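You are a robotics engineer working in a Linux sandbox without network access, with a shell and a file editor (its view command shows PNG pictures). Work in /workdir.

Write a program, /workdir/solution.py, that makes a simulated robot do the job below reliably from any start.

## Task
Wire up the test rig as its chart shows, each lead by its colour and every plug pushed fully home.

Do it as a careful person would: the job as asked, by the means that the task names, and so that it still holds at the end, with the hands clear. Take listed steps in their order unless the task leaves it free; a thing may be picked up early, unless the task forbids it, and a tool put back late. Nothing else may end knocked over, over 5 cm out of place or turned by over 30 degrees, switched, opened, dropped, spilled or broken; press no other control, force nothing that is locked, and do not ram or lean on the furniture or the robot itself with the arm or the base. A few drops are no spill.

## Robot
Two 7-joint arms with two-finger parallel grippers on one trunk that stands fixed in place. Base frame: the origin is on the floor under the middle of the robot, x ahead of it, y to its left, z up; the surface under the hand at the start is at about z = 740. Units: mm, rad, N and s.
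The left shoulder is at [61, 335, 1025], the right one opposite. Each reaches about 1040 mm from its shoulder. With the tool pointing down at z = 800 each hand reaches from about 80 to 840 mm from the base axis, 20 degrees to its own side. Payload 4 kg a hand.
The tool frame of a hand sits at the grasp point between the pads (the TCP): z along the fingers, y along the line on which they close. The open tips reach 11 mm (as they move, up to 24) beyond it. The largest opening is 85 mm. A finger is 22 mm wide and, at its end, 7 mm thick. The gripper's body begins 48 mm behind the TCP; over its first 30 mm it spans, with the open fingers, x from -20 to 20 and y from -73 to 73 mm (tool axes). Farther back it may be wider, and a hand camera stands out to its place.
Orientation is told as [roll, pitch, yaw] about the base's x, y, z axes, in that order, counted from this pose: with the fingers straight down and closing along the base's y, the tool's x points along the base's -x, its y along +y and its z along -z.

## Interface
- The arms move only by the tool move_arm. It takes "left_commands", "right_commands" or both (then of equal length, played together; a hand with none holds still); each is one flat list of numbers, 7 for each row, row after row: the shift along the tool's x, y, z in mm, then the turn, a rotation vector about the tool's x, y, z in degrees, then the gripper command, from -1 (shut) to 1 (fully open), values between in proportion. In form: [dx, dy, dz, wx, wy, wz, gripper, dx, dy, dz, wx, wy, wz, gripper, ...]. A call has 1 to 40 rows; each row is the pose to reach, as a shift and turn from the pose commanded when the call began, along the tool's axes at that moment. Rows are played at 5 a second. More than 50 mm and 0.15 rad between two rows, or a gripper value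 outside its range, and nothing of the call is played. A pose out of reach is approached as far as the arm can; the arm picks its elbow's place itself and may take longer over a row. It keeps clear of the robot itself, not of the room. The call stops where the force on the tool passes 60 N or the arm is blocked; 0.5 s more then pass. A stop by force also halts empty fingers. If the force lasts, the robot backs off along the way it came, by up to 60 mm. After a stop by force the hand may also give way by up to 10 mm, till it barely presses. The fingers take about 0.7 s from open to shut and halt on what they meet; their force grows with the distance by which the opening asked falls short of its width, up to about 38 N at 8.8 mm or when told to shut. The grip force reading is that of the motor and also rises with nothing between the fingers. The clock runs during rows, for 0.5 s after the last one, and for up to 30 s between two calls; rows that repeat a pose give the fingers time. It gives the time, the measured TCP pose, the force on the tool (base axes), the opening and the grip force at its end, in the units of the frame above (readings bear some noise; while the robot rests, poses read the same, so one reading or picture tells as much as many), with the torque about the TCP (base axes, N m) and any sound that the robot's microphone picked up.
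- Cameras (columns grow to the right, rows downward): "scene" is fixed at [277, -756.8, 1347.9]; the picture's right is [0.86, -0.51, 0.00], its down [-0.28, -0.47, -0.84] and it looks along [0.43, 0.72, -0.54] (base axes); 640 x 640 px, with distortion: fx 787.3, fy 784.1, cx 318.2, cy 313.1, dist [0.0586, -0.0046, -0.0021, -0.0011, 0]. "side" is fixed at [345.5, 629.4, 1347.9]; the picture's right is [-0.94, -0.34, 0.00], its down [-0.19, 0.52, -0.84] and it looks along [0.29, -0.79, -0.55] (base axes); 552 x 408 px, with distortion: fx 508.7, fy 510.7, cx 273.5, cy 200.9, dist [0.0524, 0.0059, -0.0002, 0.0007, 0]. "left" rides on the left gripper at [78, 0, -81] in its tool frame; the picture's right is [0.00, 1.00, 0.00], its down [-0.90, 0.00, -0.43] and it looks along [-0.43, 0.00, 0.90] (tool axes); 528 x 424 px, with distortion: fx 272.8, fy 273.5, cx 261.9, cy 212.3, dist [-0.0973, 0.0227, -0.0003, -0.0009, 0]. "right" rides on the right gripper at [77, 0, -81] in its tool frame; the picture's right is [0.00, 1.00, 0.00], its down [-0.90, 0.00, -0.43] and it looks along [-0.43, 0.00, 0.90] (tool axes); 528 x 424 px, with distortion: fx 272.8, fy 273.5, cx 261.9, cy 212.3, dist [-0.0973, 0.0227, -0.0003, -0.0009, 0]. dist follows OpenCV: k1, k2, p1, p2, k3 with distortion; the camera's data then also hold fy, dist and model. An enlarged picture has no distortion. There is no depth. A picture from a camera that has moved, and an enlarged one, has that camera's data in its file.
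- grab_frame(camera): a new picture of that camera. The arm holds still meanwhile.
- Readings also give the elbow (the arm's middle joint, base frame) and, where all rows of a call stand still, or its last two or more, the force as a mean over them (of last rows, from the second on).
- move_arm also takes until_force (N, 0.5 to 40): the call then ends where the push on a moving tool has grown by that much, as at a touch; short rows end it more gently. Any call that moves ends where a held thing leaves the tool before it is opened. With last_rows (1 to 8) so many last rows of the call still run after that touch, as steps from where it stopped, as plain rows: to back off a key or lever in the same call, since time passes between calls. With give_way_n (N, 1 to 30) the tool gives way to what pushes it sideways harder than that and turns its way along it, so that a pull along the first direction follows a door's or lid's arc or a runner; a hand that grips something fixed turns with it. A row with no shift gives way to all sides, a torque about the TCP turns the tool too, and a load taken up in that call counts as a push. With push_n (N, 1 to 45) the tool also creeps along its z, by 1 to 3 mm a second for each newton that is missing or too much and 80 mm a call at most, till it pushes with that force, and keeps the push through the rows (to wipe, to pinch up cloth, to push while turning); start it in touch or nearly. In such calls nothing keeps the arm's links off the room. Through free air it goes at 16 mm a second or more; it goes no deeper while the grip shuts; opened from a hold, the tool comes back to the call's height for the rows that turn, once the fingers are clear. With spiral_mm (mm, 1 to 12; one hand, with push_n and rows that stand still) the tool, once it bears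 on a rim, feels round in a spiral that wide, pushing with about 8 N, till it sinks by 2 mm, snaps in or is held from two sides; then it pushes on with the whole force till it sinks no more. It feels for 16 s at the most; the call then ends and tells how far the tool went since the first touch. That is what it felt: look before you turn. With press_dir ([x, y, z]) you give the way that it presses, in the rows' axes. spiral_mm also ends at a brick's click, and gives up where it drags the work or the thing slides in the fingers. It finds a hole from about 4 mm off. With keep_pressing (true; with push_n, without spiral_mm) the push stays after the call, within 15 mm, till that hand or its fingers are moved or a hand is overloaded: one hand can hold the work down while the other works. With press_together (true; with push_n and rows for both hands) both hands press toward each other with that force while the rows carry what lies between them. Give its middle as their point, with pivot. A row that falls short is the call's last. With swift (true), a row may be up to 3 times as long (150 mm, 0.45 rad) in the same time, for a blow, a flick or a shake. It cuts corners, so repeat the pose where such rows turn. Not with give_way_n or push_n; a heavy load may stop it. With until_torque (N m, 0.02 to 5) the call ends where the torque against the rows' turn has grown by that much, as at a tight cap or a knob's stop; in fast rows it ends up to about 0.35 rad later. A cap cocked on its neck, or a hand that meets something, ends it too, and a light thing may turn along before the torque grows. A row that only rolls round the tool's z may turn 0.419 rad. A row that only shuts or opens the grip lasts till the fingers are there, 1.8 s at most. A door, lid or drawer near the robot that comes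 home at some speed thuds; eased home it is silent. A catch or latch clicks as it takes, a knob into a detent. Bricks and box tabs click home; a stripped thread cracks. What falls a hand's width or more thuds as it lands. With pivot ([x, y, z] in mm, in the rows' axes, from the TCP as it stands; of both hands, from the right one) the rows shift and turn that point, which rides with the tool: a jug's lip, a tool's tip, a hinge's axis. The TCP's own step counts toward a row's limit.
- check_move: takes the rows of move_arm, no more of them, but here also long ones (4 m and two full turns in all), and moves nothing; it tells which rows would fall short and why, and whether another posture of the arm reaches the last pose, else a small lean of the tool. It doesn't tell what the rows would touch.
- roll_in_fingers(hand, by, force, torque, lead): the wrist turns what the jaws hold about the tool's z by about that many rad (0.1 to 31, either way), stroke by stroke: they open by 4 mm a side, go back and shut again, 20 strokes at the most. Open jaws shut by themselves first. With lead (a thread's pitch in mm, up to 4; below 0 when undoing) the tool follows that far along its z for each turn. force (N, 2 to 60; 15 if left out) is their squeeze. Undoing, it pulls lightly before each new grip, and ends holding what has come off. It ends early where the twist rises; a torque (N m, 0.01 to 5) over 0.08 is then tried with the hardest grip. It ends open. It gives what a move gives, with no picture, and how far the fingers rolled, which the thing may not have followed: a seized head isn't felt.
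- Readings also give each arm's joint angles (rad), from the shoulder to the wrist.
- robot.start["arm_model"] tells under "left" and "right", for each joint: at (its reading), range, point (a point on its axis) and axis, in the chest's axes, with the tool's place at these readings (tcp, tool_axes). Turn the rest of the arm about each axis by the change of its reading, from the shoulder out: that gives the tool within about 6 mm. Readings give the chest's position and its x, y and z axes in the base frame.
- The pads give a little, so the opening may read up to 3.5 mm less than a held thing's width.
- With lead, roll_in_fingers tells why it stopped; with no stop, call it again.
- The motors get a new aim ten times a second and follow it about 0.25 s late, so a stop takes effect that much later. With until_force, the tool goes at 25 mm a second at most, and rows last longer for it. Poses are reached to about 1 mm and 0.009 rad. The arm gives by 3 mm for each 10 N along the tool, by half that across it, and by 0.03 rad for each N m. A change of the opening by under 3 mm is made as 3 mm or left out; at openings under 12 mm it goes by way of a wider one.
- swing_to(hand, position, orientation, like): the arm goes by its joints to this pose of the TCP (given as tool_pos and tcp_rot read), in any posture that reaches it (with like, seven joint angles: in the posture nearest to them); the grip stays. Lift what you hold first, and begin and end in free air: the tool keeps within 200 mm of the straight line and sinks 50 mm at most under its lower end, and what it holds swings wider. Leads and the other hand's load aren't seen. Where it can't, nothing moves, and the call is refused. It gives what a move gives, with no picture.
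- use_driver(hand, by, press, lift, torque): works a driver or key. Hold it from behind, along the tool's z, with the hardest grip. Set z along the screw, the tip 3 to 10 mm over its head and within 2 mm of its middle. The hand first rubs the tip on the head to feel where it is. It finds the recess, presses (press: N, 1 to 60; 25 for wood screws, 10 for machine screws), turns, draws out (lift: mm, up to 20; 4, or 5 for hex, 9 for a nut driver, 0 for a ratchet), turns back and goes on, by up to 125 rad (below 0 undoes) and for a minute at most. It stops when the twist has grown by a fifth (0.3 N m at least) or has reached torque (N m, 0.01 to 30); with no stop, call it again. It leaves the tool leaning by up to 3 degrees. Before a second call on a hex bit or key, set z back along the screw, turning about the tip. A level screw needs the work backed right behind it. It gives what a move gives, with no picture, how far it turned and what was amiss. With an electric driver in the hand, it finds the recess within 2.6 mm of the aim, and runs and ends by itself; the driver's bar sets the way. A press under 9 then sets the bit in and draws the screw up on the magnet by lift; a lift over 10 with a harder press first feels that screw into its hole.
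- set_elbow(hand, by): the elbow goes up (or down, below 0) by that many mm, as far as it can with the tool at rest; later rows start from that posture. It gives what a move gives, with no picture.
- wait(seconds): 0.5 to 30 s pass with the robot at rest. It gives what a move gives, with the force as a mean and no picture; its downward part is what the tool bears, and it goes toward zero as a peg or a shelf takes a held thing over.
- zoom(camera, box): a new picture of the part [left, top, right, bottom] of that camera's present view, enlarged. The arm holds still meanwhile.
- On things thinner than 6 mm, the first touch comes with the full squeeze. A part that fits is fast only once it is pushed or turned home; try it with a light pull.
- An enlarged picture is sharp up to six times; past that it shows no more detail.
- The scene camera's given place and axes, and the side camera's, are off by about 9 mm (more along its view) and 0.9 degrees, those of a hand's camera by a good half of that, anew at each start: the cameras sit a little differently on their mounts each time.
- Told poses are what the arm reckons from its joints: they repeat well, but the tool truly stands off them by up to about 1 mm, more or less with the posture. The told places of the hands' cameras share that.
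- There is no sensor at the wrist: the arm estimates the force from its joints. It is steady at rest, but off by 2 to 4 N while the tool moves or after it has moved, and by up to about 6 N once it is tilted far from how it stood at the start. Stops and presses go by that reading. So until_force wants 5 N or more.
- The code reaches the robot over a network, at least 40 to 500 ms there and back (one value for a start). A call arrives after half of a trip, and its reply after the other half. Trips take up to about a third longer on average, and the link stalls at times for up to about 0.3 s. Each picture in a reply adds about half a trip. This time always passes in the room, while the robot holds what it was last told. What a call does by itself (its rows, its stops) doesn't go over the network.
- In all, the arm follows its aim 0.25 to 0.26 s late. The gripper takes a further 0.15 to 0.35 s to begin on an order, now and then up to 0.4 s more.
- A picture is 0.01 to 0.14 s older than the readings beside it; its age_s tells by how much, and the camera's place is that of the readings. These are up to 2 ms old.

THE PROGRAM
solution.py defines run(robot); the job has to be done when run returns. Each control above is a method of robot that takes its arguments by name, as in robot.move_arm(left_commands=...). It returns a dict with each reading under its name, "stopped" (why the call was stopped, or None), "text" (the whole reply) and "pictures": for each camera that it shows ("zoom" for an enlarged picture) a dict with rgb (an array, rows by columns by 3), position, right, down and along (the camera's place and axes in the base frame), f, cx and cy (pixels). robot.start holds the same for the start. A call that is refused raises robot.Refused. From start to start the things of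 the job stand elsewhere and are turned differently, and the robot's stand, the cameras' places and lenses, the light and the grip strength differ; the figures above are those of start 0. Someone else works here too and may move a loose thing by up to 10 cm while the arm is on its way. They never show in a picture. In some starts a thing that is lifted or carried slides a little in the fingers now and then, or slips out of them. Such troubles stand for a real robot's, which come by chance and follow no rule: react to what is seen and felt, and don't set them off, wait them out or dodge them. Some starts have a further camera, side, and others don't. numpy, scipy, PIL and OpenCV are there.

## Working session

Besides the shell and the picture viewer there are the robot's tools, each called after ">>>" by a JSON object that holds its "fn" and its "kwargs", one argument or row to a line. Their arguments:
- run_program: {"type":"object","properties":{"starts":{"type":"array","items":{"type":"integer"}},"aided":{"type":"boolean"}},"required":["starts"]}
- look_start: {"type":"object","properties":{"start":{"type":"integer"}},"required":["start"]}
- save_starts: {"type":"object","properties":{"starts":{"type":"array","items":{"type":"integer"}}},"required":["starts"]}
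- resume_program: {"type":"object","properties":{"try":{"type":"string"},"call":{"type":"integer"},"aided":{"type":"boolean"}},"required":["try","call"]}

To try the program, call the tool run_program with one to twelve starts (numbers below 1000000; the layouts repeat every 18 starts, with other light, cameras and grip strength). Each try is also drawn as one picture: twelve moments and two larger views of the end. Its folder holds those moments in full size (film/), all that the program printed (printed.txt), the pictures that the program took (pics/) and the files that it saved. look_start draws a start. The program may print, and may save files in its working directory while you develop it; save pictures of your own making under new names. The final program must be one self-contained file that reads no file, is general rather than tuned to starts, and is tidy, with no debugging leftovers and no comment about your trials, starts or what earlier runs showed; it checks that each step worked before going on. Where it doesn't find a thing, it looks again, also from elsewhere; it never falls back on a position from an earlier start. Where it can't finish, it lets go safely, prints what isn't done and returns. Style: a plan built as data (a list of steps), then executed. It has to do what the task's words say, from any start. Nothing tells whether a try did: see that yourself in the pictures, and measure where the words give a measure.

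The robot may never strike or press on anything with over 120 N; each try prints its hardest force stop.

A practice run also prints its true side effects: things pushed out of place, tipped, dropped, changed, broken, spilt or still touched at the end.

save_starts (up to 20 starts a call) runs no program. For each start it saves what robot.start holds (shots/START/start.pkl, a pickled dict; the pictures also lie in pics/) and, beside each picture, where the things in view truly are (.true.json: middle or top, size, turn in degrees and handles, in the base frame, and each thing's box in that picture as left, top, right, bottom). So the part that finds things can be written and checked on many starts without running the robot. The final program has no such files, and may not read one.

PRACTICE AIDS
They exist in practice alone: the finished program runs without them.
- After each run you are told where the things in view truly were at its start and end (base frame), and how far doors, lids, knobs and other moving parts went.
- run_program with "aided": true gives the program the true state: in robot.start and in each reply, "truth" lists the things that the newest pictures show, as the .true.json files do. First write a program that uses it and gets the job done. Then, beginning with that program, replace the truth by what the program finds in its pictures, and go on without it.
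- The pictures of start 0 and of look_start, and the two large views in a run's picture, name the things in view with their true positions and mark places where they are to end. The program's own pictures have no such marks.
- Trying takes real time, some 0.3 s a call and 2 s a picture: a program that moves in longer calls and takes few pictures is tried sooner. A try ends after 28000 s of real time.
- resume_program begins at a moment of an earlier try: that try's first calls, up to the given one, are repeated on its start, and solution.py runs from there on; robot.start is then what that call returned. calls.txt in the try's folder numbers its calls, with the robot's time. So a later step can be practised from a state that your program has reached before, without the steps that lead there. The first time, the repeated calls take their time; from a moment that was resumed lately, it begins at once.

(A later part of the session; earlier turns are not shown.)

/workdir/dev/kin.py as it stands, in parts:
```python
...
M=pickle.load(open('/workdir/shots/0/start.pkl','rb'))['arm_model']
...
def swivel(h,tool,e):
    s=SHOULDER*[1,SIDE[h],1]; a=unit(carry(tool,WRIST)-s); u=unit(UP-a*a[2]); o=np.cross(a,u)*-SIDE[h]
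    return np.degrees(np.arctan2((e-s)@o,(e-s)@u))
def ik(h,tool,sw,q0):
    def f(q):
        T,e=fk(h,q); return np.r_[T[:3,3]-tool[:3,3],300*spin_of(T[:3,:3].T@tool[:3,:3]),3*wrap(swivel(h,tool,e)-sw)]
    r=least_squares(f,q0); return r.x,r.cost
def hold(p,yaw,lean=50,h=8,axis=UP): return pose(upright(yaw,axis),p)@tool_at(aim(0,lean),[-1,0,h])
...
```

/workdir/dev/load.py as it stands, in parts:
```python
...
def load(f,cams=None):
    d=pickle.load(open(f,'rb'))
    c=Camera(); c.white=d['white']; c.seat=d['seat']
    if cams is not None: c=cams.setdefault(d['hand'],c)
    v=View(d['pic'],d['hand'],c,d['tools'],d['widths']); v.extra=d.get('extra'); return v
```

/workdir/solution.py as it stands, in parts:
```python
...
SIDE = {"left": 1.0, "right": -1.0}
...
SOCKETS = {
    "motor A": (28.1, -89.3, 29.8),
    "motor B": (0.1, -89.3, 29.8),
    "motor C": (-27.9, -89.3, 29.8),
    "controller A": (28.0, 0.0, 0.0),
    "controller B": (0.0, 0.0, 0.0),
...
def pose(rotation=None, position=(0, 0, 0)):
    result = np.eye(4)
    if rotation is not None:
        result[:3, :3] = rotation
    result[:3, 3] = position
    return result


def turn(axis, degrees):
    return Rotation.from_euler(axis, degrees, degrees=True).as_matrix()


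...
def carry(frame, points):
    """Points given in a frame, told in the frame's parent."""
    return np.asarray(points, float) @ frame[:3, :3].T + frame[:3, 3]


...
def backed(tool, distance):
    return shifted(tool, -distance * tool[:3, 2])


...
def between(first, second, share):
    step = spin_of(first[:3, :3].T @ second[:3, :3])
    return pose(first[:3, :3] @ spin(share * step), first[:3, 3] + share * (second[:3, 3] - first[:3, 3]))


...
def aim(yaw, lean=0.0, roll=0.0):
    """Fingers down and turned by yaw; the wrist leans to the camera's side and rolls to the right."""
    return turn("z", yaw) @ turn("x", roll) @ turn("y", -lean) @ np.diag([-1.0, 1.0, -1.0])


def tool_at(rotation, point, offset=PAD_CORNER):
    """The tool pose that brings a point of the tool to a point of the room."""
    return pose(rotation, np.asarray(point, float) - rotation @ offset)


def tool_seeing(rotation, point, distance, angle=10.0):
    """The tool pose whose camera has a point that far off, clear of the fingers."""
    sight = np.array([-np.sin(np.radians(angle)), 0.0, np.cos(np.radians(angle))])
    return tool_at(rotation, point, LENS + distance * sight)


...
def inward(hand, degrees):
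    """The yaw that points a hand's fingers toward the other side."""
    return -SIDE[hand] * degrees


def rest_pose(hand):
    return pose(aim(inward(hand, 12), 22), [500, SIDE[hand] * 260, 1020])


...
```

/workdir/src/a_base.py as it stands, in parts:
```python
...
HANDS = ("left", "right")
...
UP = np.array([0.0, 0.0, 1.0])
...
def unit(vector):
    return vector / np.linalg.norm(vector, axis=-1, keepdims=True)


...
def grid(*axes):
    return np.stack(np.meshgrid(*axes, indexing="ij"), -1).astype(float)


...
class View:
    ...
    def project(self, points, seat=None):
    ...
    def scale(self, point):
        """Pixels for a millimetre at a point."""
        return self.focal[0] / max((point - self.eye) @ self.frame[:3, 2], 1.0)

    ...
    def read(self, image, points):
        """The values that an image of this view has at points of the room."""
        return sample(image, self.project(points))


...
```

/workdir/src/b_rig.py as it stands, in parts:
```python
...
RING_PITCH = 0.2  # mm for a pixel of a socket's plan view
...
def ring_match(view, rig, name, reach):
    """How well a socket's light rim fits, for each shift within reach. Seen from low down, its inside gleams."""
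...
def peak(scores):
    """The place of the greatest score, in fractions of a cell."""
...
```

```bash
cd /workdir/dev; cp ../tmp/solution_014.py ../solution.py; cat load.py; cat > t_k4.py <<'EOF'
from kin import *
def tab(tag,h,tool):
    out=[]
    for sw in (30,45,60,75,90,105):
        q=np.array((-0.38,0.96,-1.75,1.4,1.06,1.78,2.01)); T0=pose(aim(0,5),[520,SIDE[h]*190,1040])
        q,c=ik(h,T0,sw,q)
        for s in (.33,.66,1): q,c=ik(h,between(T0,tool,s),sw,q)
        R=np.array(M[h]['range']); m=np.minimum(q-R[:,0],R[:,1]-q)
        out.append('%5.2f(j%d) %3.1f %4.1f'%(m.min(),m.argmin()+1,q[1],q[5]) if c<1 else '       ----       ')
    print('%-18s'%(tag+' '+h[0]),'|'.join(out))
if __name__=='__main__':
  h='right'
  for H in ([560,0,990],[580,0,1010]):
    H=np.array(H,float); print(H)
    tab('take',h,hold(H,inward(h,45)))
    tab('take b110',h,backed(hold(H,inward(h,45)),110))
    tab('take 60',h,backed(hold(H,inward(h,60)),40))
    tab('take 15',h,backed(hold(H,inward(h,15)),40))
    yaw=inward(h,40); tab('hang',h,tool_at(aim(yaw, 30, inward(h, 20)), H + turn("z", yaw) @ [-15, 0, 132]))
    tab('second round',h,backed(hold(H+[-32,SIDE[h]*32,-58],inward(h,52),32),75))
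    tab('second flat',h,backed(hold(H+[12,0,-108],inward(h,17),49),110))
    tab('second flat -13',h,backed(hold(H+[12,0,-108],inward(h,-13),49),40))
    for dy in (0,-60,-110):
        tab('hold flat %d'%dy,h,tool_at(turn('z',dy)@aim(0,4,inward(h,20)),H+[0,SIDE[h]*20,75]))
    tab('measure',h,hold(H+[0,SIDE[h]*55,-15],inward(h,42)))
  tab('rest',h,rest_pose(h))
  for rx,ry in ((615,-145),(715,5),(615,5),(715,-145)):
        rig=pose(None,[rx,ry,789]); S=lambda n:carry(rig,SOCKETS[n]); print(rx,ry)
        tab('motor A','right',hold(S('motor A'),30)); tab('motor C up','right',hold(S('motor C')+[-30,0,100],30))
        tab('CH1','right',hold(S('receiver CH1'),0))
        tab('ctl A','left',hold(S('controller A'),-25)); tab('CH2','left',hold(S('receiver CH2'),0)); tab('servo','left',hold(S('servo IN'),0))
        tab('wait CH1','left',hold(S('receiver CH1')+[-70,135,130],-33))
        tab('wait motor','left',hold(S('motor A')+[-20,105,55],-41))
        for n in ('controller C','servo IN'):
            tab('watch '+n[-4:],'right',tool_seeing(aim(38,40),S(n),330,28))
EOF
python3 t_k4.py
```

```text
import sys,pickle,glob,os; sys.path.insert(0,'/workdir/src')
import numpy as np
np.set_printoptions(precision=2,suppress=True,linewidth=200)
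for f in sorted(glob.glob('/workdir/src/[a-x]_*.py')): exec(compile(open(f).read(),f,'exec'))
def load(f,cams=None):
    d=pickle.load(open(f,'rb'))
    c=Camera(); c.white=d['white']; c.seat=d['seat']
    if cams is not None: c=cams.setdefault(d['hand'],c)
    v=View(d['pic'],d['hand'],c,d['tools'],d['widths']); v.extra=d.get('extra'); return v
[560.   0. 990.]
take r              0.56(j4) 0.5  0.2| 0.56(j4) 0.7  0.5| 0.56(j4) 0.9  0.7| 0.56(j4) 1.1  1.0| 0.56(j4) 1.2  1.2| 0.56(j4) 1.4  1.4
take b110 r         0.22(j7) 0.4  0.3| 0.49(j4) 0.6  0.5| 0.49(j4) 0.8  0.7| 0.49(j4) 0.9  1.0| 0.49(j4) 1.1  1.2| 0.48(j4) 1.2  1.5
take 60 r          -1.02(j7) 0.5  0.3|-0.24(j7) 0.7  0.3| 0.17(j7) 0.9  0.5| 0.33(j7) 1.0  0.7| 0.39(j7) 1.2  1.0| 0.42(j7) 1.4  1.2
take 15 r           0.57(j4) 0.5  0.9| 0.57(j4) 0.7  1.2| 0.57(j4) 0.8  1.4| 0.39(j6) 1.0  1.7| 0.15(j6) 1.2  1.9|-0.07(j6) 1.4  2.1
hang r             -0.13(j7) 0.5  1.1| 0.07(j7) 0.6  1.1| 0.25(j7) 0.8  1.2| 0.40(j7) 0.9  1.3| 0.51(j7) 1.0  1.4| 0.47(j6) 1.1  1.6
second round r     -0.15(j7) 0.5  0.6| 0.15(j7) 0.6  0.8| 0.35(j7) 0.8  0.9| 0.47(j7) 1.0  1.2| 0.55(j7) 1.1  1.4| 0.44(j6) 1.3  1.6
second flat r       0.36(j4) 0.5  0.9| 0.36(j4) 0.7  1.2| 0.36(j4) 0.9  1.4| 0.36(j4) 1.1  1.7| 0.13(j6) 1.3  1.9|-0.11(j6) 1.4  2.2
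second flat -13 r   0.74(j6) 0.8  1.3| 0.51(j6) 0.9  1.5| 0.29(j6) 1.1  1.8| 0.07(j6) 1.2  2.0|-0.14(j6) 1.4  2.2|-0.32(j6) 1.6  2.4
hold flat 0 r       0.57(j7) 0.6  1.3| 0.67(j6) 0.7  1.4| 0.59(j6) 0.8  1.4| 0.49(j6) 0.9  1.6| 0.36(j6) 1.1  1.7| 0.22(j6) 1.2  1.8
hold flat -60 r     0.80(j6) 0.5  1.2| 0.69(j6) 0.7  1.4| 0.54(j6) 0.8  1.5| 0.38(j6) 0.9  1.7| 0.21(j6) 1.0  1.8| 0.03(j6) 1.2  2.0
hold flat -110 r    0.43(j6) 0.7  1.6| 0.32(j6) 0.7  1.7| 0.20(j6) 0.8  1.8| 0.06(j6) 1.0  2.0|-0.09(j6) 1.1  2.1|-0.23(j6) 1.2  2.3
measure r           0.46(j4) 0.5  0.2| 0.46(j4) 0.7  0.4| 0.46(j4) 0.9  0.7| 0.46(j4) 1.1  0.9| 0.46(j4) 1.3  1.2| 0.46(j4) 1.4  1.4
[ 580.    0. 1010.]
take r              0.63(j7) 0.5  0.2| 0.65(j4) 0.7  0.5| 0.65(j4) 0.9  0.7| 0.65(j4) 1.0  0.9| 0.65(j4) 1.2  1.2| 0.63(j6) 1.4  1.4
take b110 r         0.04(j7) 0.4  0.4| 0.47(j7) 0.6  0.5| 0.58(j4) 0.7  0.7| 0.58(j4) 0.9  1.0| 0.58(j4) 1.1  1.2| 0.58(j4) 1.2  1.5
take 60 r          -0.97(j7) 0.5  0.4|-0.36(j7) 0.7  0.4| 0.03(j7) 0.8  0.6| 0.21(j7) 1.0  0.8| 0.30(j7) 1.2  1.0| 0.34(j7) 1.3  1.2
take 15 r           0.64(j4) 0.5  0.9| 0.64(j4) 0.6  1.1| 0.64(j4) 0.8  1.4| 0.43(j6) 1.0  1.6| 0.20(j6) 1.2  1.8|-0.02(j6) 1.3  2.1
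hang r             -0.15(j7) 0.5  1.1| 0.03(j7) 0.6  1.2| 0.19(j7) 0.8  1.2| 0.32(j7) 0.9  1.3| 0.43(j7) 1.0  1.5| 0.44(j6) 1.1  1.6
second round r     -0.22(j7) 0.5  0.7| 0.06(j7) 0.6  0.8| 0.26(j7) 0.8  1.0| 0.39(j7) 1.0  1.2| 0.47(j7) 1.1  1.4| 0.43(j6) 1.3  1.6
second flat r       0.43(j4) 0.5  0.9| 0.43(j4) 0.7  1.1| 0.43(j4) 0.9  1.4| 0.42(j6) 1.1  1.6| 0.17(j6) 1.2  1.9|-0.06(j6) 1.4  2.1
second flat -13 r   0.75(j6) 0.7  1.3| 0.53(j6) 0.9  1.5| 0.31(j6) 1.0  1.7| 0.09(j6) 1.2  1.9|-0.11(j6) 1.4  2.1|-0.28(j6) 1.5  2.3
hold flat 0 r       0.54(j7) 0.7  1.4| 0.58(j6) 0.7  1.5| 0.51(j6) 0.8  1.5| 0.42(j6) 0.9  1.6| 0.31(j6) 1.0  1.7| 0.19(j6) 1.1  1.8
hold flat -60 r     0.74(j6) 0.6  1.3| 0.63(j6) 0.7  1.4| 0.50(j6) 0.8  1.5| 0.36(j6) 0.9  1.7| 0.20(j6) 1.0  1.8| 0.04(j6) 1.1  2.0
hold flat -110 r    0.37(j6) 0.7  1.7| 0.27(j6) 0.8  1.8| 0.16(j6) 0.8  1.9| 0.04(j6) 0.9  2.0|-0.08(j6) 1.0  2.1|-0.21(j6) 1.1  2.3
measure r           0.55(j4) 0.5  0.2| 0.55(j4) 0.7  0.4| 0.55(j4) 0.9  0.7| 0.55(j4) 1.1  0.9| 0.55(j4) 1.2  1.2| 0.55(j4) 1.4  1.4
rest r              0.45(j7) 0.4  0.9| 0.65(j4) 0.6  1.0| 0.65(j4) 0.8  1.2| 0.60(j6) 0.9  1.4| 0.38(j6) 1.1  1.7| 0.15(j6) 1.2  1.9
615 -145
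motor A r          -0.22(j5) 0.8  0.4| 0.31(j5) 1.0  0.4| 0.43(j4) 1.2  0.6| 0.43(j4) 1.4  0.7| 0.43(j4) 1.5  1.0| 0.43(j4) 1.7  1.2
motor C up r       -0.77(j7) 0.6 -0.2| 0.24(j4) 0.7  0.4| 0.24(j4) 0.9  0.6| 0.24(j4) 1.1  0.8| 0.24(j4) 1.3  1.1| 0.23(j4) 1.5  1.3
CH1 r               0.63(j4) 1.0  1.1| 0.64(j4) 1.1  1.3| 0.50(j6) 1.3  1.5| 0.31(j6) 1.4  1.7| 0.13(j6) 1.6  1.9|-0.01(j6) 1.8  2.1
ctl A l             0.91(j5) 1.0  0.7| 0.87(j5) 1.1  0.9| 0.80(j5) 1.3  1.1| 0.71(j5) 1.4  1.2| 0.60(j5) 1.6  1.4| 0.45(j2) 1.8  1.5
CH2 l               0.68(j4) 1.0  1.1| 0.68(j4) 1.1  1.3| 0.50(j6) 1.3  1.5| 0.31(j6) 1.4  1.7| 0.14(j6) 1.6  1.9|-0.00(j6) 1.8  2.0
servo l             0.74(j4) 1.0  1.0| 0.75(j4) 1.1  1.2| 0.65(j6) 1.2  1.4| 0.46(j6) 1.4  1.6| 0.29(j6) 1.6  1.7| 0.15(j6) 1.7  1.9
wait CH1 l          0.11(j4) 0.6  0.5| 0.11(j4) 0.7  0.6| 0.11(j4) 0.9  0.8| 0.11(j4) 1.1  1.1| 0.11(j4) 1.3  1.3| 0.11(j4) 1.5  1.5
wait motor l        0.82(j4) 0.8  0.4| 0.83(j4) 1.0  0.6| 0.83(j4) 1.1  0.8| 0.83(j4) 1.3  1.0| 0.74(j2) 1.5  1.2| 0.58(j2) 1.6  1.4
watch er C r       -0.61(j7) 0.5 -0.1| 0.05(j4) 0.7  0.3| 0.05(j4) 0.9  0.5| 0.05(j4) 1.1  0.8| 0.05(j4) 1.3  1.0| 0.05(j4) 1.5  1.3
watch o IN r        0.30(j4) 0.6  0.3| 0.31(j4) 0.8  0.6| 0.31(j4) 0.9  0.8| 0.31(j4) 1.1  1.1| 0.31(j4) 1.3  1.3| 0.30(j4) 1.5  1.6
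715 5
motor A r           0.45(j5) 0.9  0.3| 0.75(j5) 1.1  0.4| 0.82(j4) 1.2  0.6| 0.82(j2) 1.4  0.8| 0.65(j2) 1.5  1.0| 0.49(j2) 1.7  1.2
motor C up r        0.59(j4) 0.7  0.3| 0.60(j4) 0.8  0.5| 0.60(j4) 1.0  0.8| 0.60(j4) 1.2  1.0| 0.60(j4) 1.4  1.2| 0.60(j4) 1.5  1.4
CH1 r               1.01(j2) 1.2  1.0| 0.88(j6) 1.3  1.2| 0.73(j6) 1.4  1.3| 0.59(j6) 1.5  1.5| 0.47(j6) 1.6  1.6| 0.37(j5) 1.7  1.7
ctl A l             0.67(j5) 1.0  0.5| 0.76(j5) 1.1  0.6| 0.77(j5) 1.3  0.8| 0.73(j5) 1.4  1.0| 0.61(j2) 1.6  1.1| 0.45(j2) 1.8  1.3
CH2 l               0.60(j4) 1.0  0.9| 0.61(j4) 1.1  1.1| 0.61(j4) 1.3  1.3| 0.57(j6) 1.4  1.5| 0.41(j6) 1.6  1.6| 0.27(j6) 1.8  1.8
servo l             0.78(j4) 1.0  0.7| 0.78(j4) 1.1  0.9| 0.79(j5) 1.2  1.1| 0.71(j5) 1.4  1.3| 0.61(j6) 1.6  1.4| 0.46(j2) 1.7  1.6
wait CH1 l          0.37(j7) 0.7 -0.1| 0.44(j4) 0.8  0.1| 0.44(j4) 1.0  0.4| 0.44(j4) 1.2  0.6| 0.44(j4) 1.4  0.9| 0.43(j4) 1.6  1.1
wait motor l        0.89(j4) 0.9  0.1| 0.90(j4) 1.0  0.3| 0.86(j7) 1.1  0.5| 0.75(j7) 1.3  0.7| 0.65(j7) 1.5  0.9| 0.54(j7) 1.6  1.1
watch er C r        0.36(j4) 0.6  0.3| 0.36(j4) 0.8  0.5| 0.37(j4) 1.0  0.8| 0.37(j4) 1.2  1.0| 0.36(j4) 1.4  1.3| 0.36(j4) 1.5  1.5
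watch o IN r        0.81(j4) 0.8  0.4| 0.82(j4) 0.9  0.6| 0.82(j4) 1.1  0.9| 0.82(j4) 1.2  1.1| 0.74(j6) 1.4  1.3| 0.53(j6) 1.5  1.5
615 5
motor A r           0.30(j5) 0.9  0.5| 0.49(j4) 1.0  0.7| 0.49(j4) 1.2  0.8| 0.49(j4) 1.4  1.0| 0.49(j4) 1.5  1.2| 0.47(j2) 1.7  1.4
motor C up r        0.30(j4) 0.6  0.5| 0.31(j4) 0.8  0.7| 0.31(j4) 1.0  0.9| 0.31(j4) 1.1  1.2| 0.30(j4) 1.3  1.4| 0.30(j4) 1.5  1.6
CH1 r               0.92(j6) 1.1  1.1| 0.73(j6) 1.2  1.3| 0.55(j6) 1.3  1.5| 0.39(j6) 1.5  1.7| 0.24(j6) 1.6  1.8| 0.13(j6) 1.8  1.9
ctl A l             0.54(j5) 0.9  0.7| 0.59(j4) 1.1  0.9| 0.60(j4) 1.2  1.0| 0.60(j4) 1.4  1.2| 0.59(j5) 1.6  1.4| 0.42(j2) 1.8  1.5
CH2 l               0.32(j4) 0.9  1.1| 0.33(j4) 1.1  1.3| 0.33(j4) 1.3  1.5| 0.31(j6) 1.4  1.7| 0.14(j6) 1.6  1.9|-0.02(j6) 1.8  2.1
servo l             0.46(j4) 0.9  0.9| 0.46(j4) 1.0  1.1| 0.47(j4) 1.2  1.3| 0.47(j4) 1.4  1.5| 0.37(j6) 1.6  1.7| 0.21(j6) 1.8  1.8
wait CH1 l         -0.08(j7) 0.6 -0.2| 0.15(j4) 0.7  0.2| 0.15(j4) 0.9  0.4| 0.15(j4) 1.1  0.6| 0.15(j4) 1.3  0.9| 0.15(j4) 1.5  1.1
wait motor l        0.41(j5) 0.8  0.3| 0.57(j4) 0.9  0.5| 0.57(j4) 1.1  0.7| 0.57(j4) 1.3  0.9| 0.57(j4) 1.4  1.1| 0.57(j4) 1.6  1.3
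watch er C r        0.08(j4) 0.5  0.4| 0.09(j4) 0.7  0.7| 0.09(j4) 0.9  0.9| 0.09(j4) 1.1  1.2| 0.08(j4) 1.3  1.4| 0.08(j4) 1.5  1.7
watch o IN r        0.55(j4) 0.7  0.5| 0.55(j4) 0.8  0.8| 0.56(j4) 1.0  1.0| 0.56(j4) 1.2  1.2| 0.55(j4) 1.4  1.5| 0.34(j6) 1.5  1.7
715 -145
motor A r          -0.53(j7) 0.9 -0.2| 0.71(j5) 1.1  0.2| 0.77(j4) 1.2  0.4| 0.74(j7) 1.4  0.6| 0.60(j7) 1.5  0.8| 0.47(j7) 1.7  1.0
motor C up r       -0.92(j7) 0.7 -0.1| 0.54(j4) 0.8  0.3| 0.54(j4) 1.0  0.5| 0.54(j4) 1.2  0.7| 0.54(j4) 1.4  1.0| 0.54(j4) 1.5  1.2
CH1 r               0.88(j4) 1.0  1.0| 0.88(j6) 1.2  1.2| 0.70(j6) 1.3  1.3| 0.53(j6) 1.5  1.5| 0.38(j6) 1.6  1.7| 0.25(j6) 1.8  1.8
ctl A l             1.07(j2) 1.1  0.5| 0.98(j2) 1.2  0.7| 0.87(j2) 1.3  0.8| 0.74(j2) 1.5  1.0| 0.61(j2) 1.6  1.1| 0.47(j2) 1.7  1.2
CH2 l               0.93(j4) 1.1  1.0| 0.88(j6) 1.2  1.2| 0.70(j6) 1.3  1.3| 0.53(j6) 1.5  1.5| 0.38(j6) 1.6  1.7| 0.26(j6) 1.8  1.8
servo l             1.04(j4) 1.0  0.8| 1.02(j5) 1.1  1.0| 0.85(j6) 1.3  1.2| 0.68(j6) 1.4  1.4| 0.54(j6) 1.6  1.5| 0.42(j6) 1.7  1.6
wait CH1 l          0.36(j5) 0.6  0.3| 0.41(j4) 0.8  0.5| 0.41(j4) 1.0  0.7| 0.41(j4) 1.2  0.9| 0.41(j4) 1.4  1.1| 0.40(j4) 1.6  1.4
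wait motor l        1.05(j7) 1.0  0.3| 1.01(j7) 1.1  0.4| 0.94(j7) 1.2  0.6| 0.85(j7) 1.3  0.8| 0.73(j2) 1.5  1.0| 0.59(j2) 1.6  1.2
watch er C r       -0.78(j7) 0.6  0.0| 0.34(j4) 0.8  0.3| 0.34(j4) 1.0  0.5| 0.34(j4) 1.2  0.8| 0.34(j4) 1.4  1.0| 0.34(j4) 1.5  1.3
watch o IN r        0.60(j4) 0.7  0.2| 0.60(j4) 0.8  0.5| 0.60(j4) 1.0  0.7| 0.60(j4) 1.2  1.0| 0.60(j4) 1.4  1.2| 0.60(j4) 1.5  1.4
```

```bash
cd /workdir/dev; cat > t_k5.py <<'EOF'
from kin import *
for d in sorted(glob.glob('/workdir/shots/*'),key=lambda s:int(s.split('/')[-1])):
    S=pickle.load(open(d+'/start.pkl','rb')); out=[]
    for h in HANDS:
        T=pose(Rotation.from_euler('xyz',S[h+'_tcp_rot']).as_matrix()@aim(0),S[h+'_tool_pos'])
        out+=[T[:3,3].round(),round(swivel(h,T,np.array(S[h+'_elbow']))),np.round(S[h+'_joint angles'],1)]
    print(d[15:],*out,S['chest position'])
EOF
python3 t_k5.py; cd ..; grep -n -B1 -A14 "plug_in purple \['left'\]" runs/014_start2/printed.txt | head -60 | cut -c1-220; ls runs/014_start2 | grep -i pluginL
```

```text
0 [ 450.   96. 1045.] 14 [ 0.2  0.4 -0.5  1.4  0.2  1.4  2.4] [ 437. -323. 1091.] 46 [-0.9  0.6 -1.5  1.5  0.6  1.6  2.5] [-0.0, 0.2, 1024.9]
1 [ 440.  132. 1050.] 11 [ 0.1  0.3 -0.5  1.5  0.1  1.4  2.5] [ 479. -258. 1067.] 46 [-0.6  0.6 -1.4  1.4  0.6  1.6  2.4] [-0.0, -0.1, 1024.9]
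2 [ 440.  132. 1089.] 9 [ 0.2  0.3 -0.4  1.4  0.1  1.5  2.6] [ 393. -240. 1108.] 40 [ 2.2 -0.5  1.4  1.6  0.5  1.6  2.3] [-0.1, 0.1, 1024.7]
3 [ 446.  113. 1113.] 12 [ 0.2  0.3 -0.5  1.3  0.2  1.6  2.5] [ 410. -208. 1089.] 21 [-0.5  0.3 -1.1  1.5  0.3  1.5  2.5] [-0.1, 0.0, 1024.8]
4 [ 509.  190. 1021.] 27 [-0.2  0.5 -0.8  1.4  0.4  1.4  2.5] [ 486. -244. 1048.] 34 [-0.5  0.5 -1.1  1.5  0.5  1.4  2.5] [0.1, 0.2, 1024.9]
5 [ 453.   77. 1031.] 11 [ 0.3  0.4 -0.4  1.4  0.2  1.3  2.4] [ 476. -262. 1028.] 39 [-0.6  0.6 -1.2  1.5  0.5  1.4  2.5] [-0.0, 0.1, 1024.9]
6 [ 508.  194. 1050.] 32 [-0.3  0.6 -1.   1.3  0.5  1.5  2.5] [ 433. -155. 1055.] 17 [-0.1  0.3 -0.8  1.5  0.2  1.4  2.5] [0.2, -0.0, 1024.9]
7 [ 441.  132. 1105.] 14 [ 0.1  0.3 -0.6  1.3  0.2  1.5  2.5] [ 453. -300. 1061.] 47 [-0.8  0.6 -1.5  1.5  0.6  1.6  2.4] [-0.0, -0.1, 1024.8]
8 [ 419.  189. 1071.] 10 [-0.1  0.2 -0.6  1.6  0.1  1.4  2.6] [ 499. -214. 1006.] 32 [-0.3  0.6 -1.   1.5  0.5  1.3  2.5] [0.1, -0.1, 1024.8]
9 [ 435.  150. 1097.] 14 [ 0.   0.3 -0.6  1.4  0.2  1.5  2.5] [ 454. -297. 1091.] 42 [-0.8  0.5 -1.4  1.5  0.5  1.6  2.5] [0.1, 0.1, 1024.6]
10 [ 498.  218. 1038.] 41 [-0.4  0.6 -1.2  1.4  0.6  1.5  2.4] [ 505. -201. 1051.] 31 [-0.3  0.5 -1.   1.4  0.4  1.5  2.5] [0.1, -0.1, 1024.8]
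11 [ 452.   88. 1112.] 11 [ 0.3  0.4 -0.4  1.2  0.1  1.6  2.5] [ 410. -209. 1079.] 28 [-0.6  0.4 -1.3  1.6  0.4  1.5  2.4] [-0.2, -0.2, 1024.7]
12 [ 418.  192. 1072.] 9 [-0.1  0.2 -0.6  1.6  0.1  1.4  2.6] [ 498. -216. 1009.] 30 [-0.3  0.5 -1.   1.5  0.5  1.3  2.5] [-0.1, 0.1, 1024.9]
13 [ 453.   76. 1108.] 10 [ 0.4  0.4 -0.3  1.2  0.1  1.6  2.5] [ 512. -362. 1031.] -25 [ 0.5  0.5  0.9  1.5 -0.4  1.4 -2.7] [-0.0, 0.0, 1024.9]
14 [ 448.  102. 1074.] 11 [ 0.3  0.4 -0.4  1.3  0.1  1.5  2.5] [ 501. -402. 1026.] -31 [ 0.5  0.5  1.1  1.5 -0.4  1.4 -2.6] [0.1, -0.1, 1025.0]
15 [ 441.  129. 1111.] 12 [ 0.1  0.3 -0.5  1.3  0.2  1.6  2.5] [ 386. -250. 1111.] 41 [ 2.2 -0.5  1.4  1.6  0.5  1.6  2.3] [-0.0, -0.1, 1024.7]
16 [ 495.  224. 1066.] 10 [-0.   0.4 -0.4  1.4  0.1  1.4  2.8] [ 500. -213. 1007.] 32 [-0.3  0.6 -1.   1.5  0.5  1.3  2.5] [0.2, 0.0, 1024.7]
17 [ 422.  182. 1089.] 9 [-0.   0.2 -0.5  1.5  0.1  1.4  2.6] [ 483. -249. 1026.] 38 [-0.5  0.6 -1.2  1.5  0.5  1.4  2.4] [-0.1, 0.0, 1024.8]
170-    margins [((0.19, 4), 1238), ((0.63, 4), 1156)]
171:[403 s c304 p73] plug_in purple ['left'] w 10.8 18.0
172-    rings 0
173-    held left corner [ 2.7 -0.7  8.8] lean 56.1 agree ['34/79', '43/65'] err [-1.8  0.1 -0.9]
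174-setback: the purple plug and receiver CH2 can't be seen together
175-[408 s c308 p75] take_stock  [] w 10.8 18.0
176-    margins [((0.51, 4), 1170), ((0.21, 4), 1310)]
177:[411 s c309 p75] plug_in purple ['left'] w 10.8 18.0
178-    rings 0
179-    held NONE ['49/70', '8/59']
180-setback: the purple plug and receiver CH2 can't be seen together
181-[415 s c313 p77] take_stock  [] w 10.8 18.0
182-    margins [((0.51, 4), 1170), ((0.5, 4), 1342)]
183:[418 s c314 p77] plug_in purple ['left'] w 10.8 18.0
184-    rings 0
185-    held left corner [ 1.7 -0.7  7.2] lean 59.7 agree ['52/70', '22/62'] err [-1.1 -0.2  1.7]
186-setback: the purple plug and receiver CH2 can't be seen together
187-[422 s c318 p79] take_stock  [] w 10.8 18.0
188-    margins [((0.51, 4), 1173), ((0.38, 4), 1312)]
189-[424 s c319 p79] lay_down purple [] w 10.8 18.0
190-    grip left 26.0 -> 25.9 corner [629.5  76.  820.6]
191-    margins [((0.42, 4), 1193), ((0.38, 4), 1312)]
192-[428 s c321 p79] unplug purple ['right'] w 25.9 18.0
193-    grip right 0 -> 11.2 corner [642.8   9.7 796.7]
194-      ! c329 ['heard: pop']
195-    margins [((0.65, 4), 1293), ((0.64, 4), 1133)]
196-[445 s c330 p79] take_second purple [] w 25.9 11.2
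197-    p80 plugs [(array([ 7.6,  5.2, -5.9]), 'tilt', array([-5.1, 19.2, 53.4]), 'yaw -35', 'err', array([ 0.9, -0.1,  1.3]))] true 
--
215-    margins [((0.27, 4), 1168), ((0.68, 4), 1206)]
216:[490 s c366 p90] plug_in purple ['left'] w 11.2 18.0
217-    rings 0
218-    held NONE ['42/73', '11/58']
219-setback: the purple plug and receiver CH2 can't be seen together
220-[494 s c370 p92] take_stock  [] w 11.2 18.0
221-    margins [((0.43, 6), 1114), ((0.44, 4), 1387)]
222:[498 s c371 p92] plug_in purple ['left'] w 11.2 18.0
223-    rings 0
224-    held NONE ['51/68', '9/59']
225-setback: the purple plug and receiver CH2 can't be seen together
226-[502 s c375 p94] take_stock  [] w 11.2 18.0
227-    margins [((0.43, 6), 1116), ((0.22, 4), 1337)]
228:[504 s c376 p94] plug_in purple ['left'] w 11.2 18.0
229-    rings 0
230-    held NONE ['64/82', '15/55']
231-setback: the purple plug and receiver CH2 can't be seen together
232-[508 s c380 p96] take_stock  [] w 11.2 18.0
233-    margins [((0.44, 6), 1113), ((0.22, 4), 1338)]
234-[511 s c381 p96] lay_down purple [] w 11.2 18.0
235-    grip left 26.0 -> 25.9 corner [626.8  75.7 819.7]
236-    margins [((0.36, 6), 1135), ((0.22, 4), 1338)]
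237-[514 s c383 p96] unplug purple ['right'] w 25.9 18.0
238-    grip right 0 -> 11.2 corner [643.    9.8 796.6]
239-      ! c388 ['heard: pop']
240-    margins [((0.36, 6), 1216), ((0.64, 4), 1137)]
241-[527 s c389 p96] take_second purple [] w 25.9 11.2
242-    p97 plugs [(array([12.3,  5. , -9.3]), 'tilt', array([-1.5, 22.7, 52.3]), 'yaw -51', 'err', array([ 1.8, -0.1,  0.7]))] true 
027_blue_pluginL_left.pkl
028_blue_pluginL_right.pkl
042_yellow_pluginL_left.pkl
043_yellow_pluginL_right.pkl
057_orange_pluginL_left.pkl
058_orange_pluginL_right.pkl
059_orange_pluginL_left.pkl
060_orange_pluginL_right.pkl
074_purple_pluginL_left.pkl
075_purple_pluginL_right.pkl
076_purple_pluginL_left.pkl
077_purple_pluginL_right.pkl
078_purple_pluginL_left.pkl
079_purple_pluginL_right.pkl
091_purple_pluginL_left.pkl
092_purple_pluginL_right.pkl
093_purple_pluginL_left.pkl
094_purple_pluginL_right.pkl
095_purple_pluginL_left.pkl
096_purple_pluginL_right.pkl
116_green_pluginL_left.pkl
117_green_pluginL_right.pkl
118_green_pluginL_left.pkl
119_green_pluginL_right.pkl
120_green_pluginL_left.pkl
121_green_pluginL_right.pkl
122_green_pluginL_left.pkl
123_green_pluginL_right.pkl
```

```bash
cd /workdir; cat dev/mp.py; cat src/b_rig.py; python3 dev/mp.py 4 440 runs/014_start2/07[4-9]_purple_pluginL*.pkl runs/014_start2/11[6-9]_green_pluginL*.pkl runs/014_start2/12[0-1]_green_pluginL*.pkl
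```

```text
import sys,pickle,cv2,numpy as np,os
cols=int(sys.argv[1]); sz=int(sys.argv[2]); ims=[]
for f in sys.argv[3:]:
    im=pickle.load(open(f,'rb'))['pic']['rgb'][:,:,::-1] if f.endswith('pkl') else cv2.imread(f)
    im=cv2.resize(im,(sz,int(sz*424/528)),interpolation=cv2.INTER_AREA); im=(255*(im/255.)**.8).astype(np.uint8)
    cv2.putText(im,os.path.basename(f)[:-4],(4,14),0,0.45,(0,255,0),1); ims.append(im)
while len(ims)%cols: ims.append(ims[0]*0)
cv2.imwrite('/workdir/tmp/m.png',np.vstack([np.hstack(ims[i:i+cols]) for i in range(0,len(ims),cols)]))
# --------------------------------------------------------------------------
# Finding the rig
# --------------------------------------------------------------------------

RING_PITCH = 0.2  # mm for a pixel of a socket's plan view


def find_board(views):
    """A rough pose of the rig from its wooden board, or None."""
    pitch = 2.0
    plane = grid(np.arange(300, 1000, pitch), np.arange(-480, 480, pitch), [TABLE_Z + RIG_HEIGHT + BOARD_Z])[:, :, 0]
    wood = np.max([view.read(view.likeness(WOOD), plane) for view in views], axis=0) > 0.5
    wood = cv2.morphologyEx(wood.astype(np.uint8), cv2.MORPH_OPEN, disc(2))
    count, labels = cv2.connectedComponents(cv2.morphologyEx(wood, cv2.MORPH_CLOSE, disc(5)))
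    size = np.array([np.ptp(BOARD_X), np.ptp(BOARD_Y)])
    found = []
    for label in range(1, count):
        points = plane[labels == label][:, :2]
        if len(points) * pitch ** 2 < 0.2 * size.prod():
            continue
        middle, sides, angle = cv2.minAreaRect(points.astype(np.float32))
        if sides[0] > sides[1]:
            sides, angle = sides[::-1], angle + 90
        found.append((np.abs(sides - size).max(), middle, wrap(angle, 180)))
    if not found or min(found)[0] > 45:
        return None
    _, middle, yaw = min(found)
    board = pose(turn("z", yaw), [*middle, TABLE_Z + RIG_HEIGHT])
    return board @ pose(None, [-np.mean(BOARD_X), -np.mean(BOARD_Y), 0])


def ring_template(slot, inside):
    x, y = np.moveaxis(grid(*[np.arange(-32, 33) * RING_PITCH] * 2), -1, 0)
    outside = np.maximum(np.abs(x) - 2.3, np.abs(y) - 5.0) if slot else np.hypot(x, y) - 3.4
    rim = np.exp(-0.5 * (outside / 0.4) ** 2)
    template = rim + inside * (1 - rim) * (outside < 0)
    return template[10:-10].astype(np.float32) if slot else template[6:-6, 6:-6].astype(np.float32)


def ring_match(view, rig, name, reach):
    """How well a socket's light rim fits, for each shift within reach. Seen from low down, its inside gleams."""
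    templates = [ring_template(name in SLOTS, inside) for inside in (-0.3, 0.2, 0.7)]
    spans = [(np.arange(n + 2 * round(reach / RING_PITCH)) - (n - 1) / 2) * RING_PITCH - reach
             for n in templates[0].shape]
    plane = carry(rig, grid(*spans, [0])[:, :, 0] + SOCKETS[name])
    patch = view.read(np.sqrt(view.hsv()[..., 2]), plane)
    return np.max([cv2.matchTemplate(patch, template, cv2.TM_CCOEFF_NORMED) for template in templates], axis=0)


def peak(scores):
    """The place of the greatest score, in fractions of a cell."""
    cell = np.array(np.unravel_index(scores.argmax(), scores.shape))
    weights = np.maximum(scores - 0.9 * scores.max(), 0)
    cells = grid(*[np.arange(n) for n in scores.shape])
    weights = weights * (np.linalg.norm(cells - cell, axis=-1) < 6)
    return (cells * weights[..., None]).sum((0, 1)) / weights.sum() if weights.any() else cell


def find_rings(view, rig, reach, names=SOCKETS, least=0.65):
    """The pixels of the sockets' middles, by name."""
    names = [name for name in names if view.holds(view.project(carry(rig, SOCKETS[name])), 12)]
    matches = {name: ring_match(view, rig, name, reach) for name in names}
    if not matches:
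        return {}
    slack = disc(2.0 / RING_PITCH)
    together = sum(cv2.dilate(np.maximum(match, 0) ** 2, slack) for match in matches.values())
    shift = np.array(np.unravel_index(cv2.blur(together, (9, 9)).argmax(), together.shape))
    near = np.linalg.norm(grid(*[np.arange(n) for n in together.shape]) - shift, axis=-1) < 4.0 / RING_PITCH
    rings = {}
    for name, match in matches.items():
        if (match * near).max() > least:
            offset = peak(match * near) * RING_PITCH - reach
            rings[name] = view.project(carry(rig, np.add(SOCKETS[name], [*offset, 0])))
    return rings


def adjust(views, sightings, rig, calibrate):
    """Fit the rig's pose, and if asked both cameras' seats, to the sockets seen.

    Returns the rig, the seats and each sighting's miss in mm.
    """
    def unpack(x):
        seats = {hand: pose(spin(x[6 * k + 3:6 * k + 6] / 100), x[6 * k:6 * k + 3]) for k, hand in enumerate(HANDS)}
        return rig @ pose(turn("z", x[15]), x[12:15]), seats if calibrate else {v.hand: v.camera.seat for v in views}

    def misses(x):
        moved, seats = unpack(x)
        parts = []
        for view, rings in zip(views, sightings):
            if rings:
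                points = carry(moved, [SOCKETS[name] for name in rings])
                parts.append((view.project(points, seats[view.hand]) - list(rings.values())) / view.scale(points[0]))
        return np.vstack(parts)

    spread = np.array([5, 5, 5, 0.8, 0.8, 0.8] * 2 + [50, 50, 5, 20])
    x = np.zeros(16)
    for tolerance in (3.0, 0.3):
        x = least_squares(lambda x: np.r_[misses(x).ravel() / tolerance, x / spread], x, loss="soft_l1").x
    return (*unpack(x), np.linalg.norm(misses(x), axis=1))


def fit_rig(views, rig, names, calibrate):
    """The rig's exact pose, from these sockets. If asked, sets the cameras' seats on the way."""
    for reach in (16.0, 6.0, 3.0):
        sightings = [find_rings(view, rig, reach, names) for view in views]
        good = Counter(view.hand for view, rings in zip(views, sightings) if len(rings) >= min(len(names), 3))
        if (min if calibrate else max)(good[hand] for hand in HANDS) < 2:
            raise Trouble("the cameras see too few sockets")
        rig, seats, misses = adjust(views, sightings, rig, calibrate)
        for view in views:
            view.camera.seat = seats[view.hand]
    if np.median(misses) > 0.6 or len(misses) < 0.3 * len(names) * len(views):
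        raise Trouble("the sockets seen do not fit the rig")
    return rig
```

View /workdir/tmp/m.png

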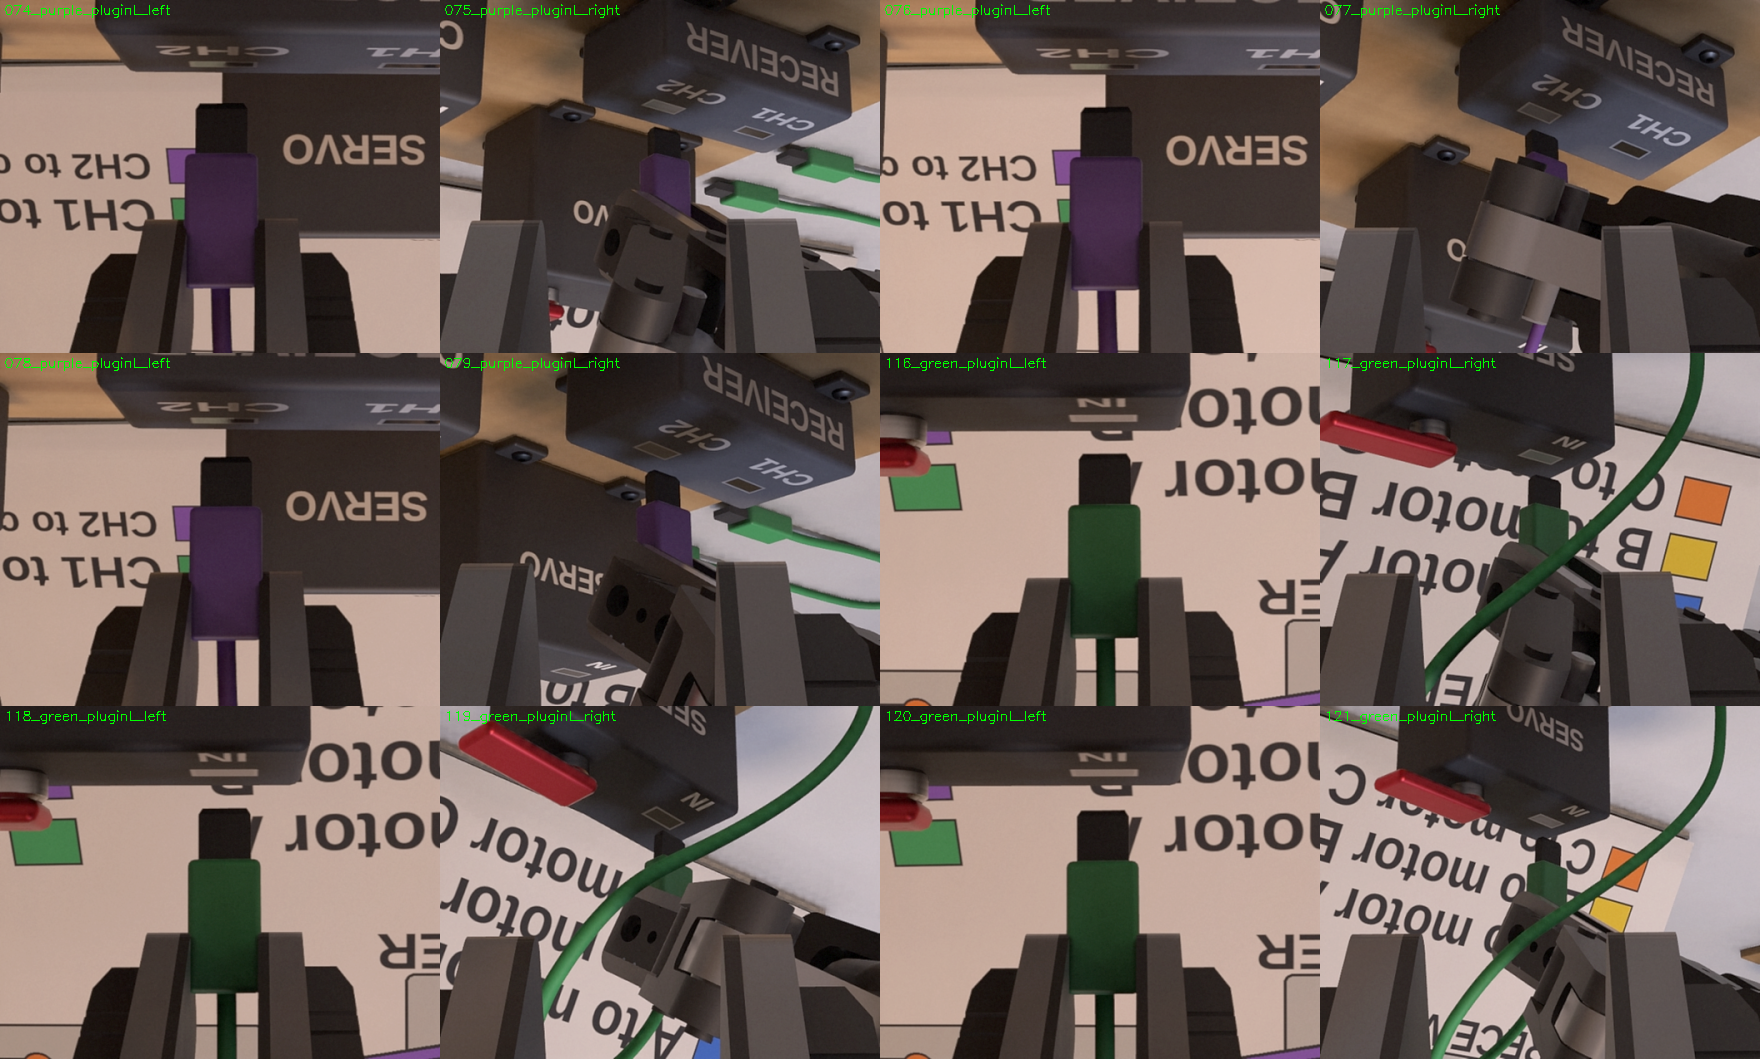

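```bash
cd /workdir/dev; cat > t_ring3.py <<'EOF'
from load import *
ims=[]
for f in sorted(glob.glob('/workdir/runs/014_start*/*plugin[LR]*.pkl')):
    v=load(f); e=v.extra; hand='left' if 'pluginL' in f else 'right'
    name=e['sockets'][hand]; P=carry(e['rig'],SOCKETS[name])
    if np.linalg.norm(v.project(P+16*UP)-v.centre*0-v.size/2)>200 or v.scale(P)<2.5: continue
    m=ring_match(v,e['rig'],name,3.0); el=np.degrees(np.arcsin(unit(v.eye-P)[2]))
    own=v.hand==hand
    if m.max()<0.72 and not own:
        print(f[18:],name,'score %.2f'%m.max(),(peak(m)*RING_PITCH-3).round(1),'elev %.0f'%el,'scale %.1f'%v.scale(P))
        plane=carry(e['rig'],grid(np.arange(-9,9,.1),np.arange(-9,9,.1),[0])[:,:,0]+SOCKETS[name]); p=v.read(v.rgb,plane)[:,:,::-1]; p=(255*(p/max(p.max(),1))**.8).astype(np.uint8); cv2.putText(p,'%s %.2f'%(f[23:29],m.max()),(2,12),0,.4,(0,255,0)); ims.append(p)
ims=ims[:40]
while len(ims)%8: ims.append(ims[0]*0)
cv2.imwrite('/workdir/tmp/m.png',np.vstack([np.hstack(ims[i:i+8]) for i in range(0,len(ims),8)]))
EOF
python3 t_ring3.py | cut -c1-130
```

```text
start13/088_purple_pluginR_left.pkl controller RX score 0.71 [ 3.  -2.9] elev 16 scale 6.7
start13/091_purple_pluginL_right.pkl receiver CH2 score 0.52 [ 0.1 -0.4] elev 23 scale 5.0
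start13/093_purple_pluginL_right.pkl receiver CH2 score 0.70 [0.9 0.1] elev 33 scale 5.0
start13/107_green_pluginR_left.pkl receiver CH1 score 0.56 [ 3.  -1.5] elev 17 scale 6.7
start14/074_purple_pluginL_right.pkl receiver CH2 score 0.61 [ 0.1 -1.2] elev 32 scale 5.0
start14/076_purple_pluginL_right.pkl receiver CH2 score 0.67 [-0.5 -1.1] elev 32 scale 4.2
start14/095_green_pluginL_right.pkl servo IN score 0.38 [-1.7 -2.4] elev 22 scale 4.9
start14/097_green_pluginL_right.pkl servo IN score 0.38 [-1.7 -2.4] elev 22 scale 4.9
start14/101_green_pluginL_right.pkl servo IN score 0.63 [-0.8 -1.6] elev 32 scale 4.9
start14/103_green_pluginL_right.pkl servo IN score 0.45 [-0.6 -1.5] elev 32 scale 5.0
start14/105_green_pluginL_right.pkl servo IN score 0.55 [-0.5 -1.6] elev 32 scale 5.0
start14/107_green_pluginL_right.pkl servo IN score 0.67 [-0.5 -1.6] elev 32 scale 5.0
start2/058_orange_pluginL_right.pkl controller C score 0.61 [-3.  -2.8] elev 22 scale 4.8
start2/060_orange_pluginL_right.pkl controller C score 0.61 [-3.  -2.8] elev 22 scale 4.8
start2/075_purple_pluginL_right.pkl receiver CH2 score 0.21 [-1.4 -2.9] elev 22 scale 4.8
start2/077_purple_pluginL_right.pkl receiver CH2 score 0.36 [-0.3  2.8] elev 32 scale 4.8
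start2/079_purple_pluginL_right.pkl receiver CH2 score 0.35 [1.  2.9] elev 22 scale 5.4
start2/092_purple_pluginL_right.pkl receiver CH2 score 0.35 [-2.   2.9] elev 32 scale 4.1
start2/094_purple_pluginL_right.pkl receiver CH2 score 0.28 [0.8 2.9] elev 22 scale 4.8
start2/096_purple_pluginL_right.pkl receiver CH2 score 0.23 [-1.2 -2.9] elev 22 scale 4.8
start2/117_green_pluginL_right.pkl servo IN score 0.28 [-1.4 -2.7] elev 22 scale 4.8
start2/119_green_pluginL_right.pkl servo IN score 0.35 [-3.  -2.8] elev 32 scale 4.8
start2/121_green_pluginL_right.pkl servo IN score 0.22 [-1.9 -2.7] elev 22 scale 4.1
start2/123_green_pluginL_right.pkl servo IN score 0.19 [-1.9 -2.6] elev 22 scale 4.1
start7/062_orange_pluginL_right.pkl controller C score 0.33 [-0.5 -1.2] elev 33 scale 4.7
start7/078_purple_pluginR_left.pkl controller RX score 0.55 [ 3.  -2.9] elev 15 scale 6.4
start7/081_purple_pluginL_right.pkl receiver CH2 score 0.54 [-0.8 -2.1] elev 33 scale 4.8
start7/083_purple_pluginL_right.pkl receiver CH2 score 0.55 [-1.2 -2.5] elev 23 scale 5.4
start7/085_purple_pluginL_right.pkl receiver CH2 score 0.58 [-0.6 -2.2] elev 33 scale 4.0
```

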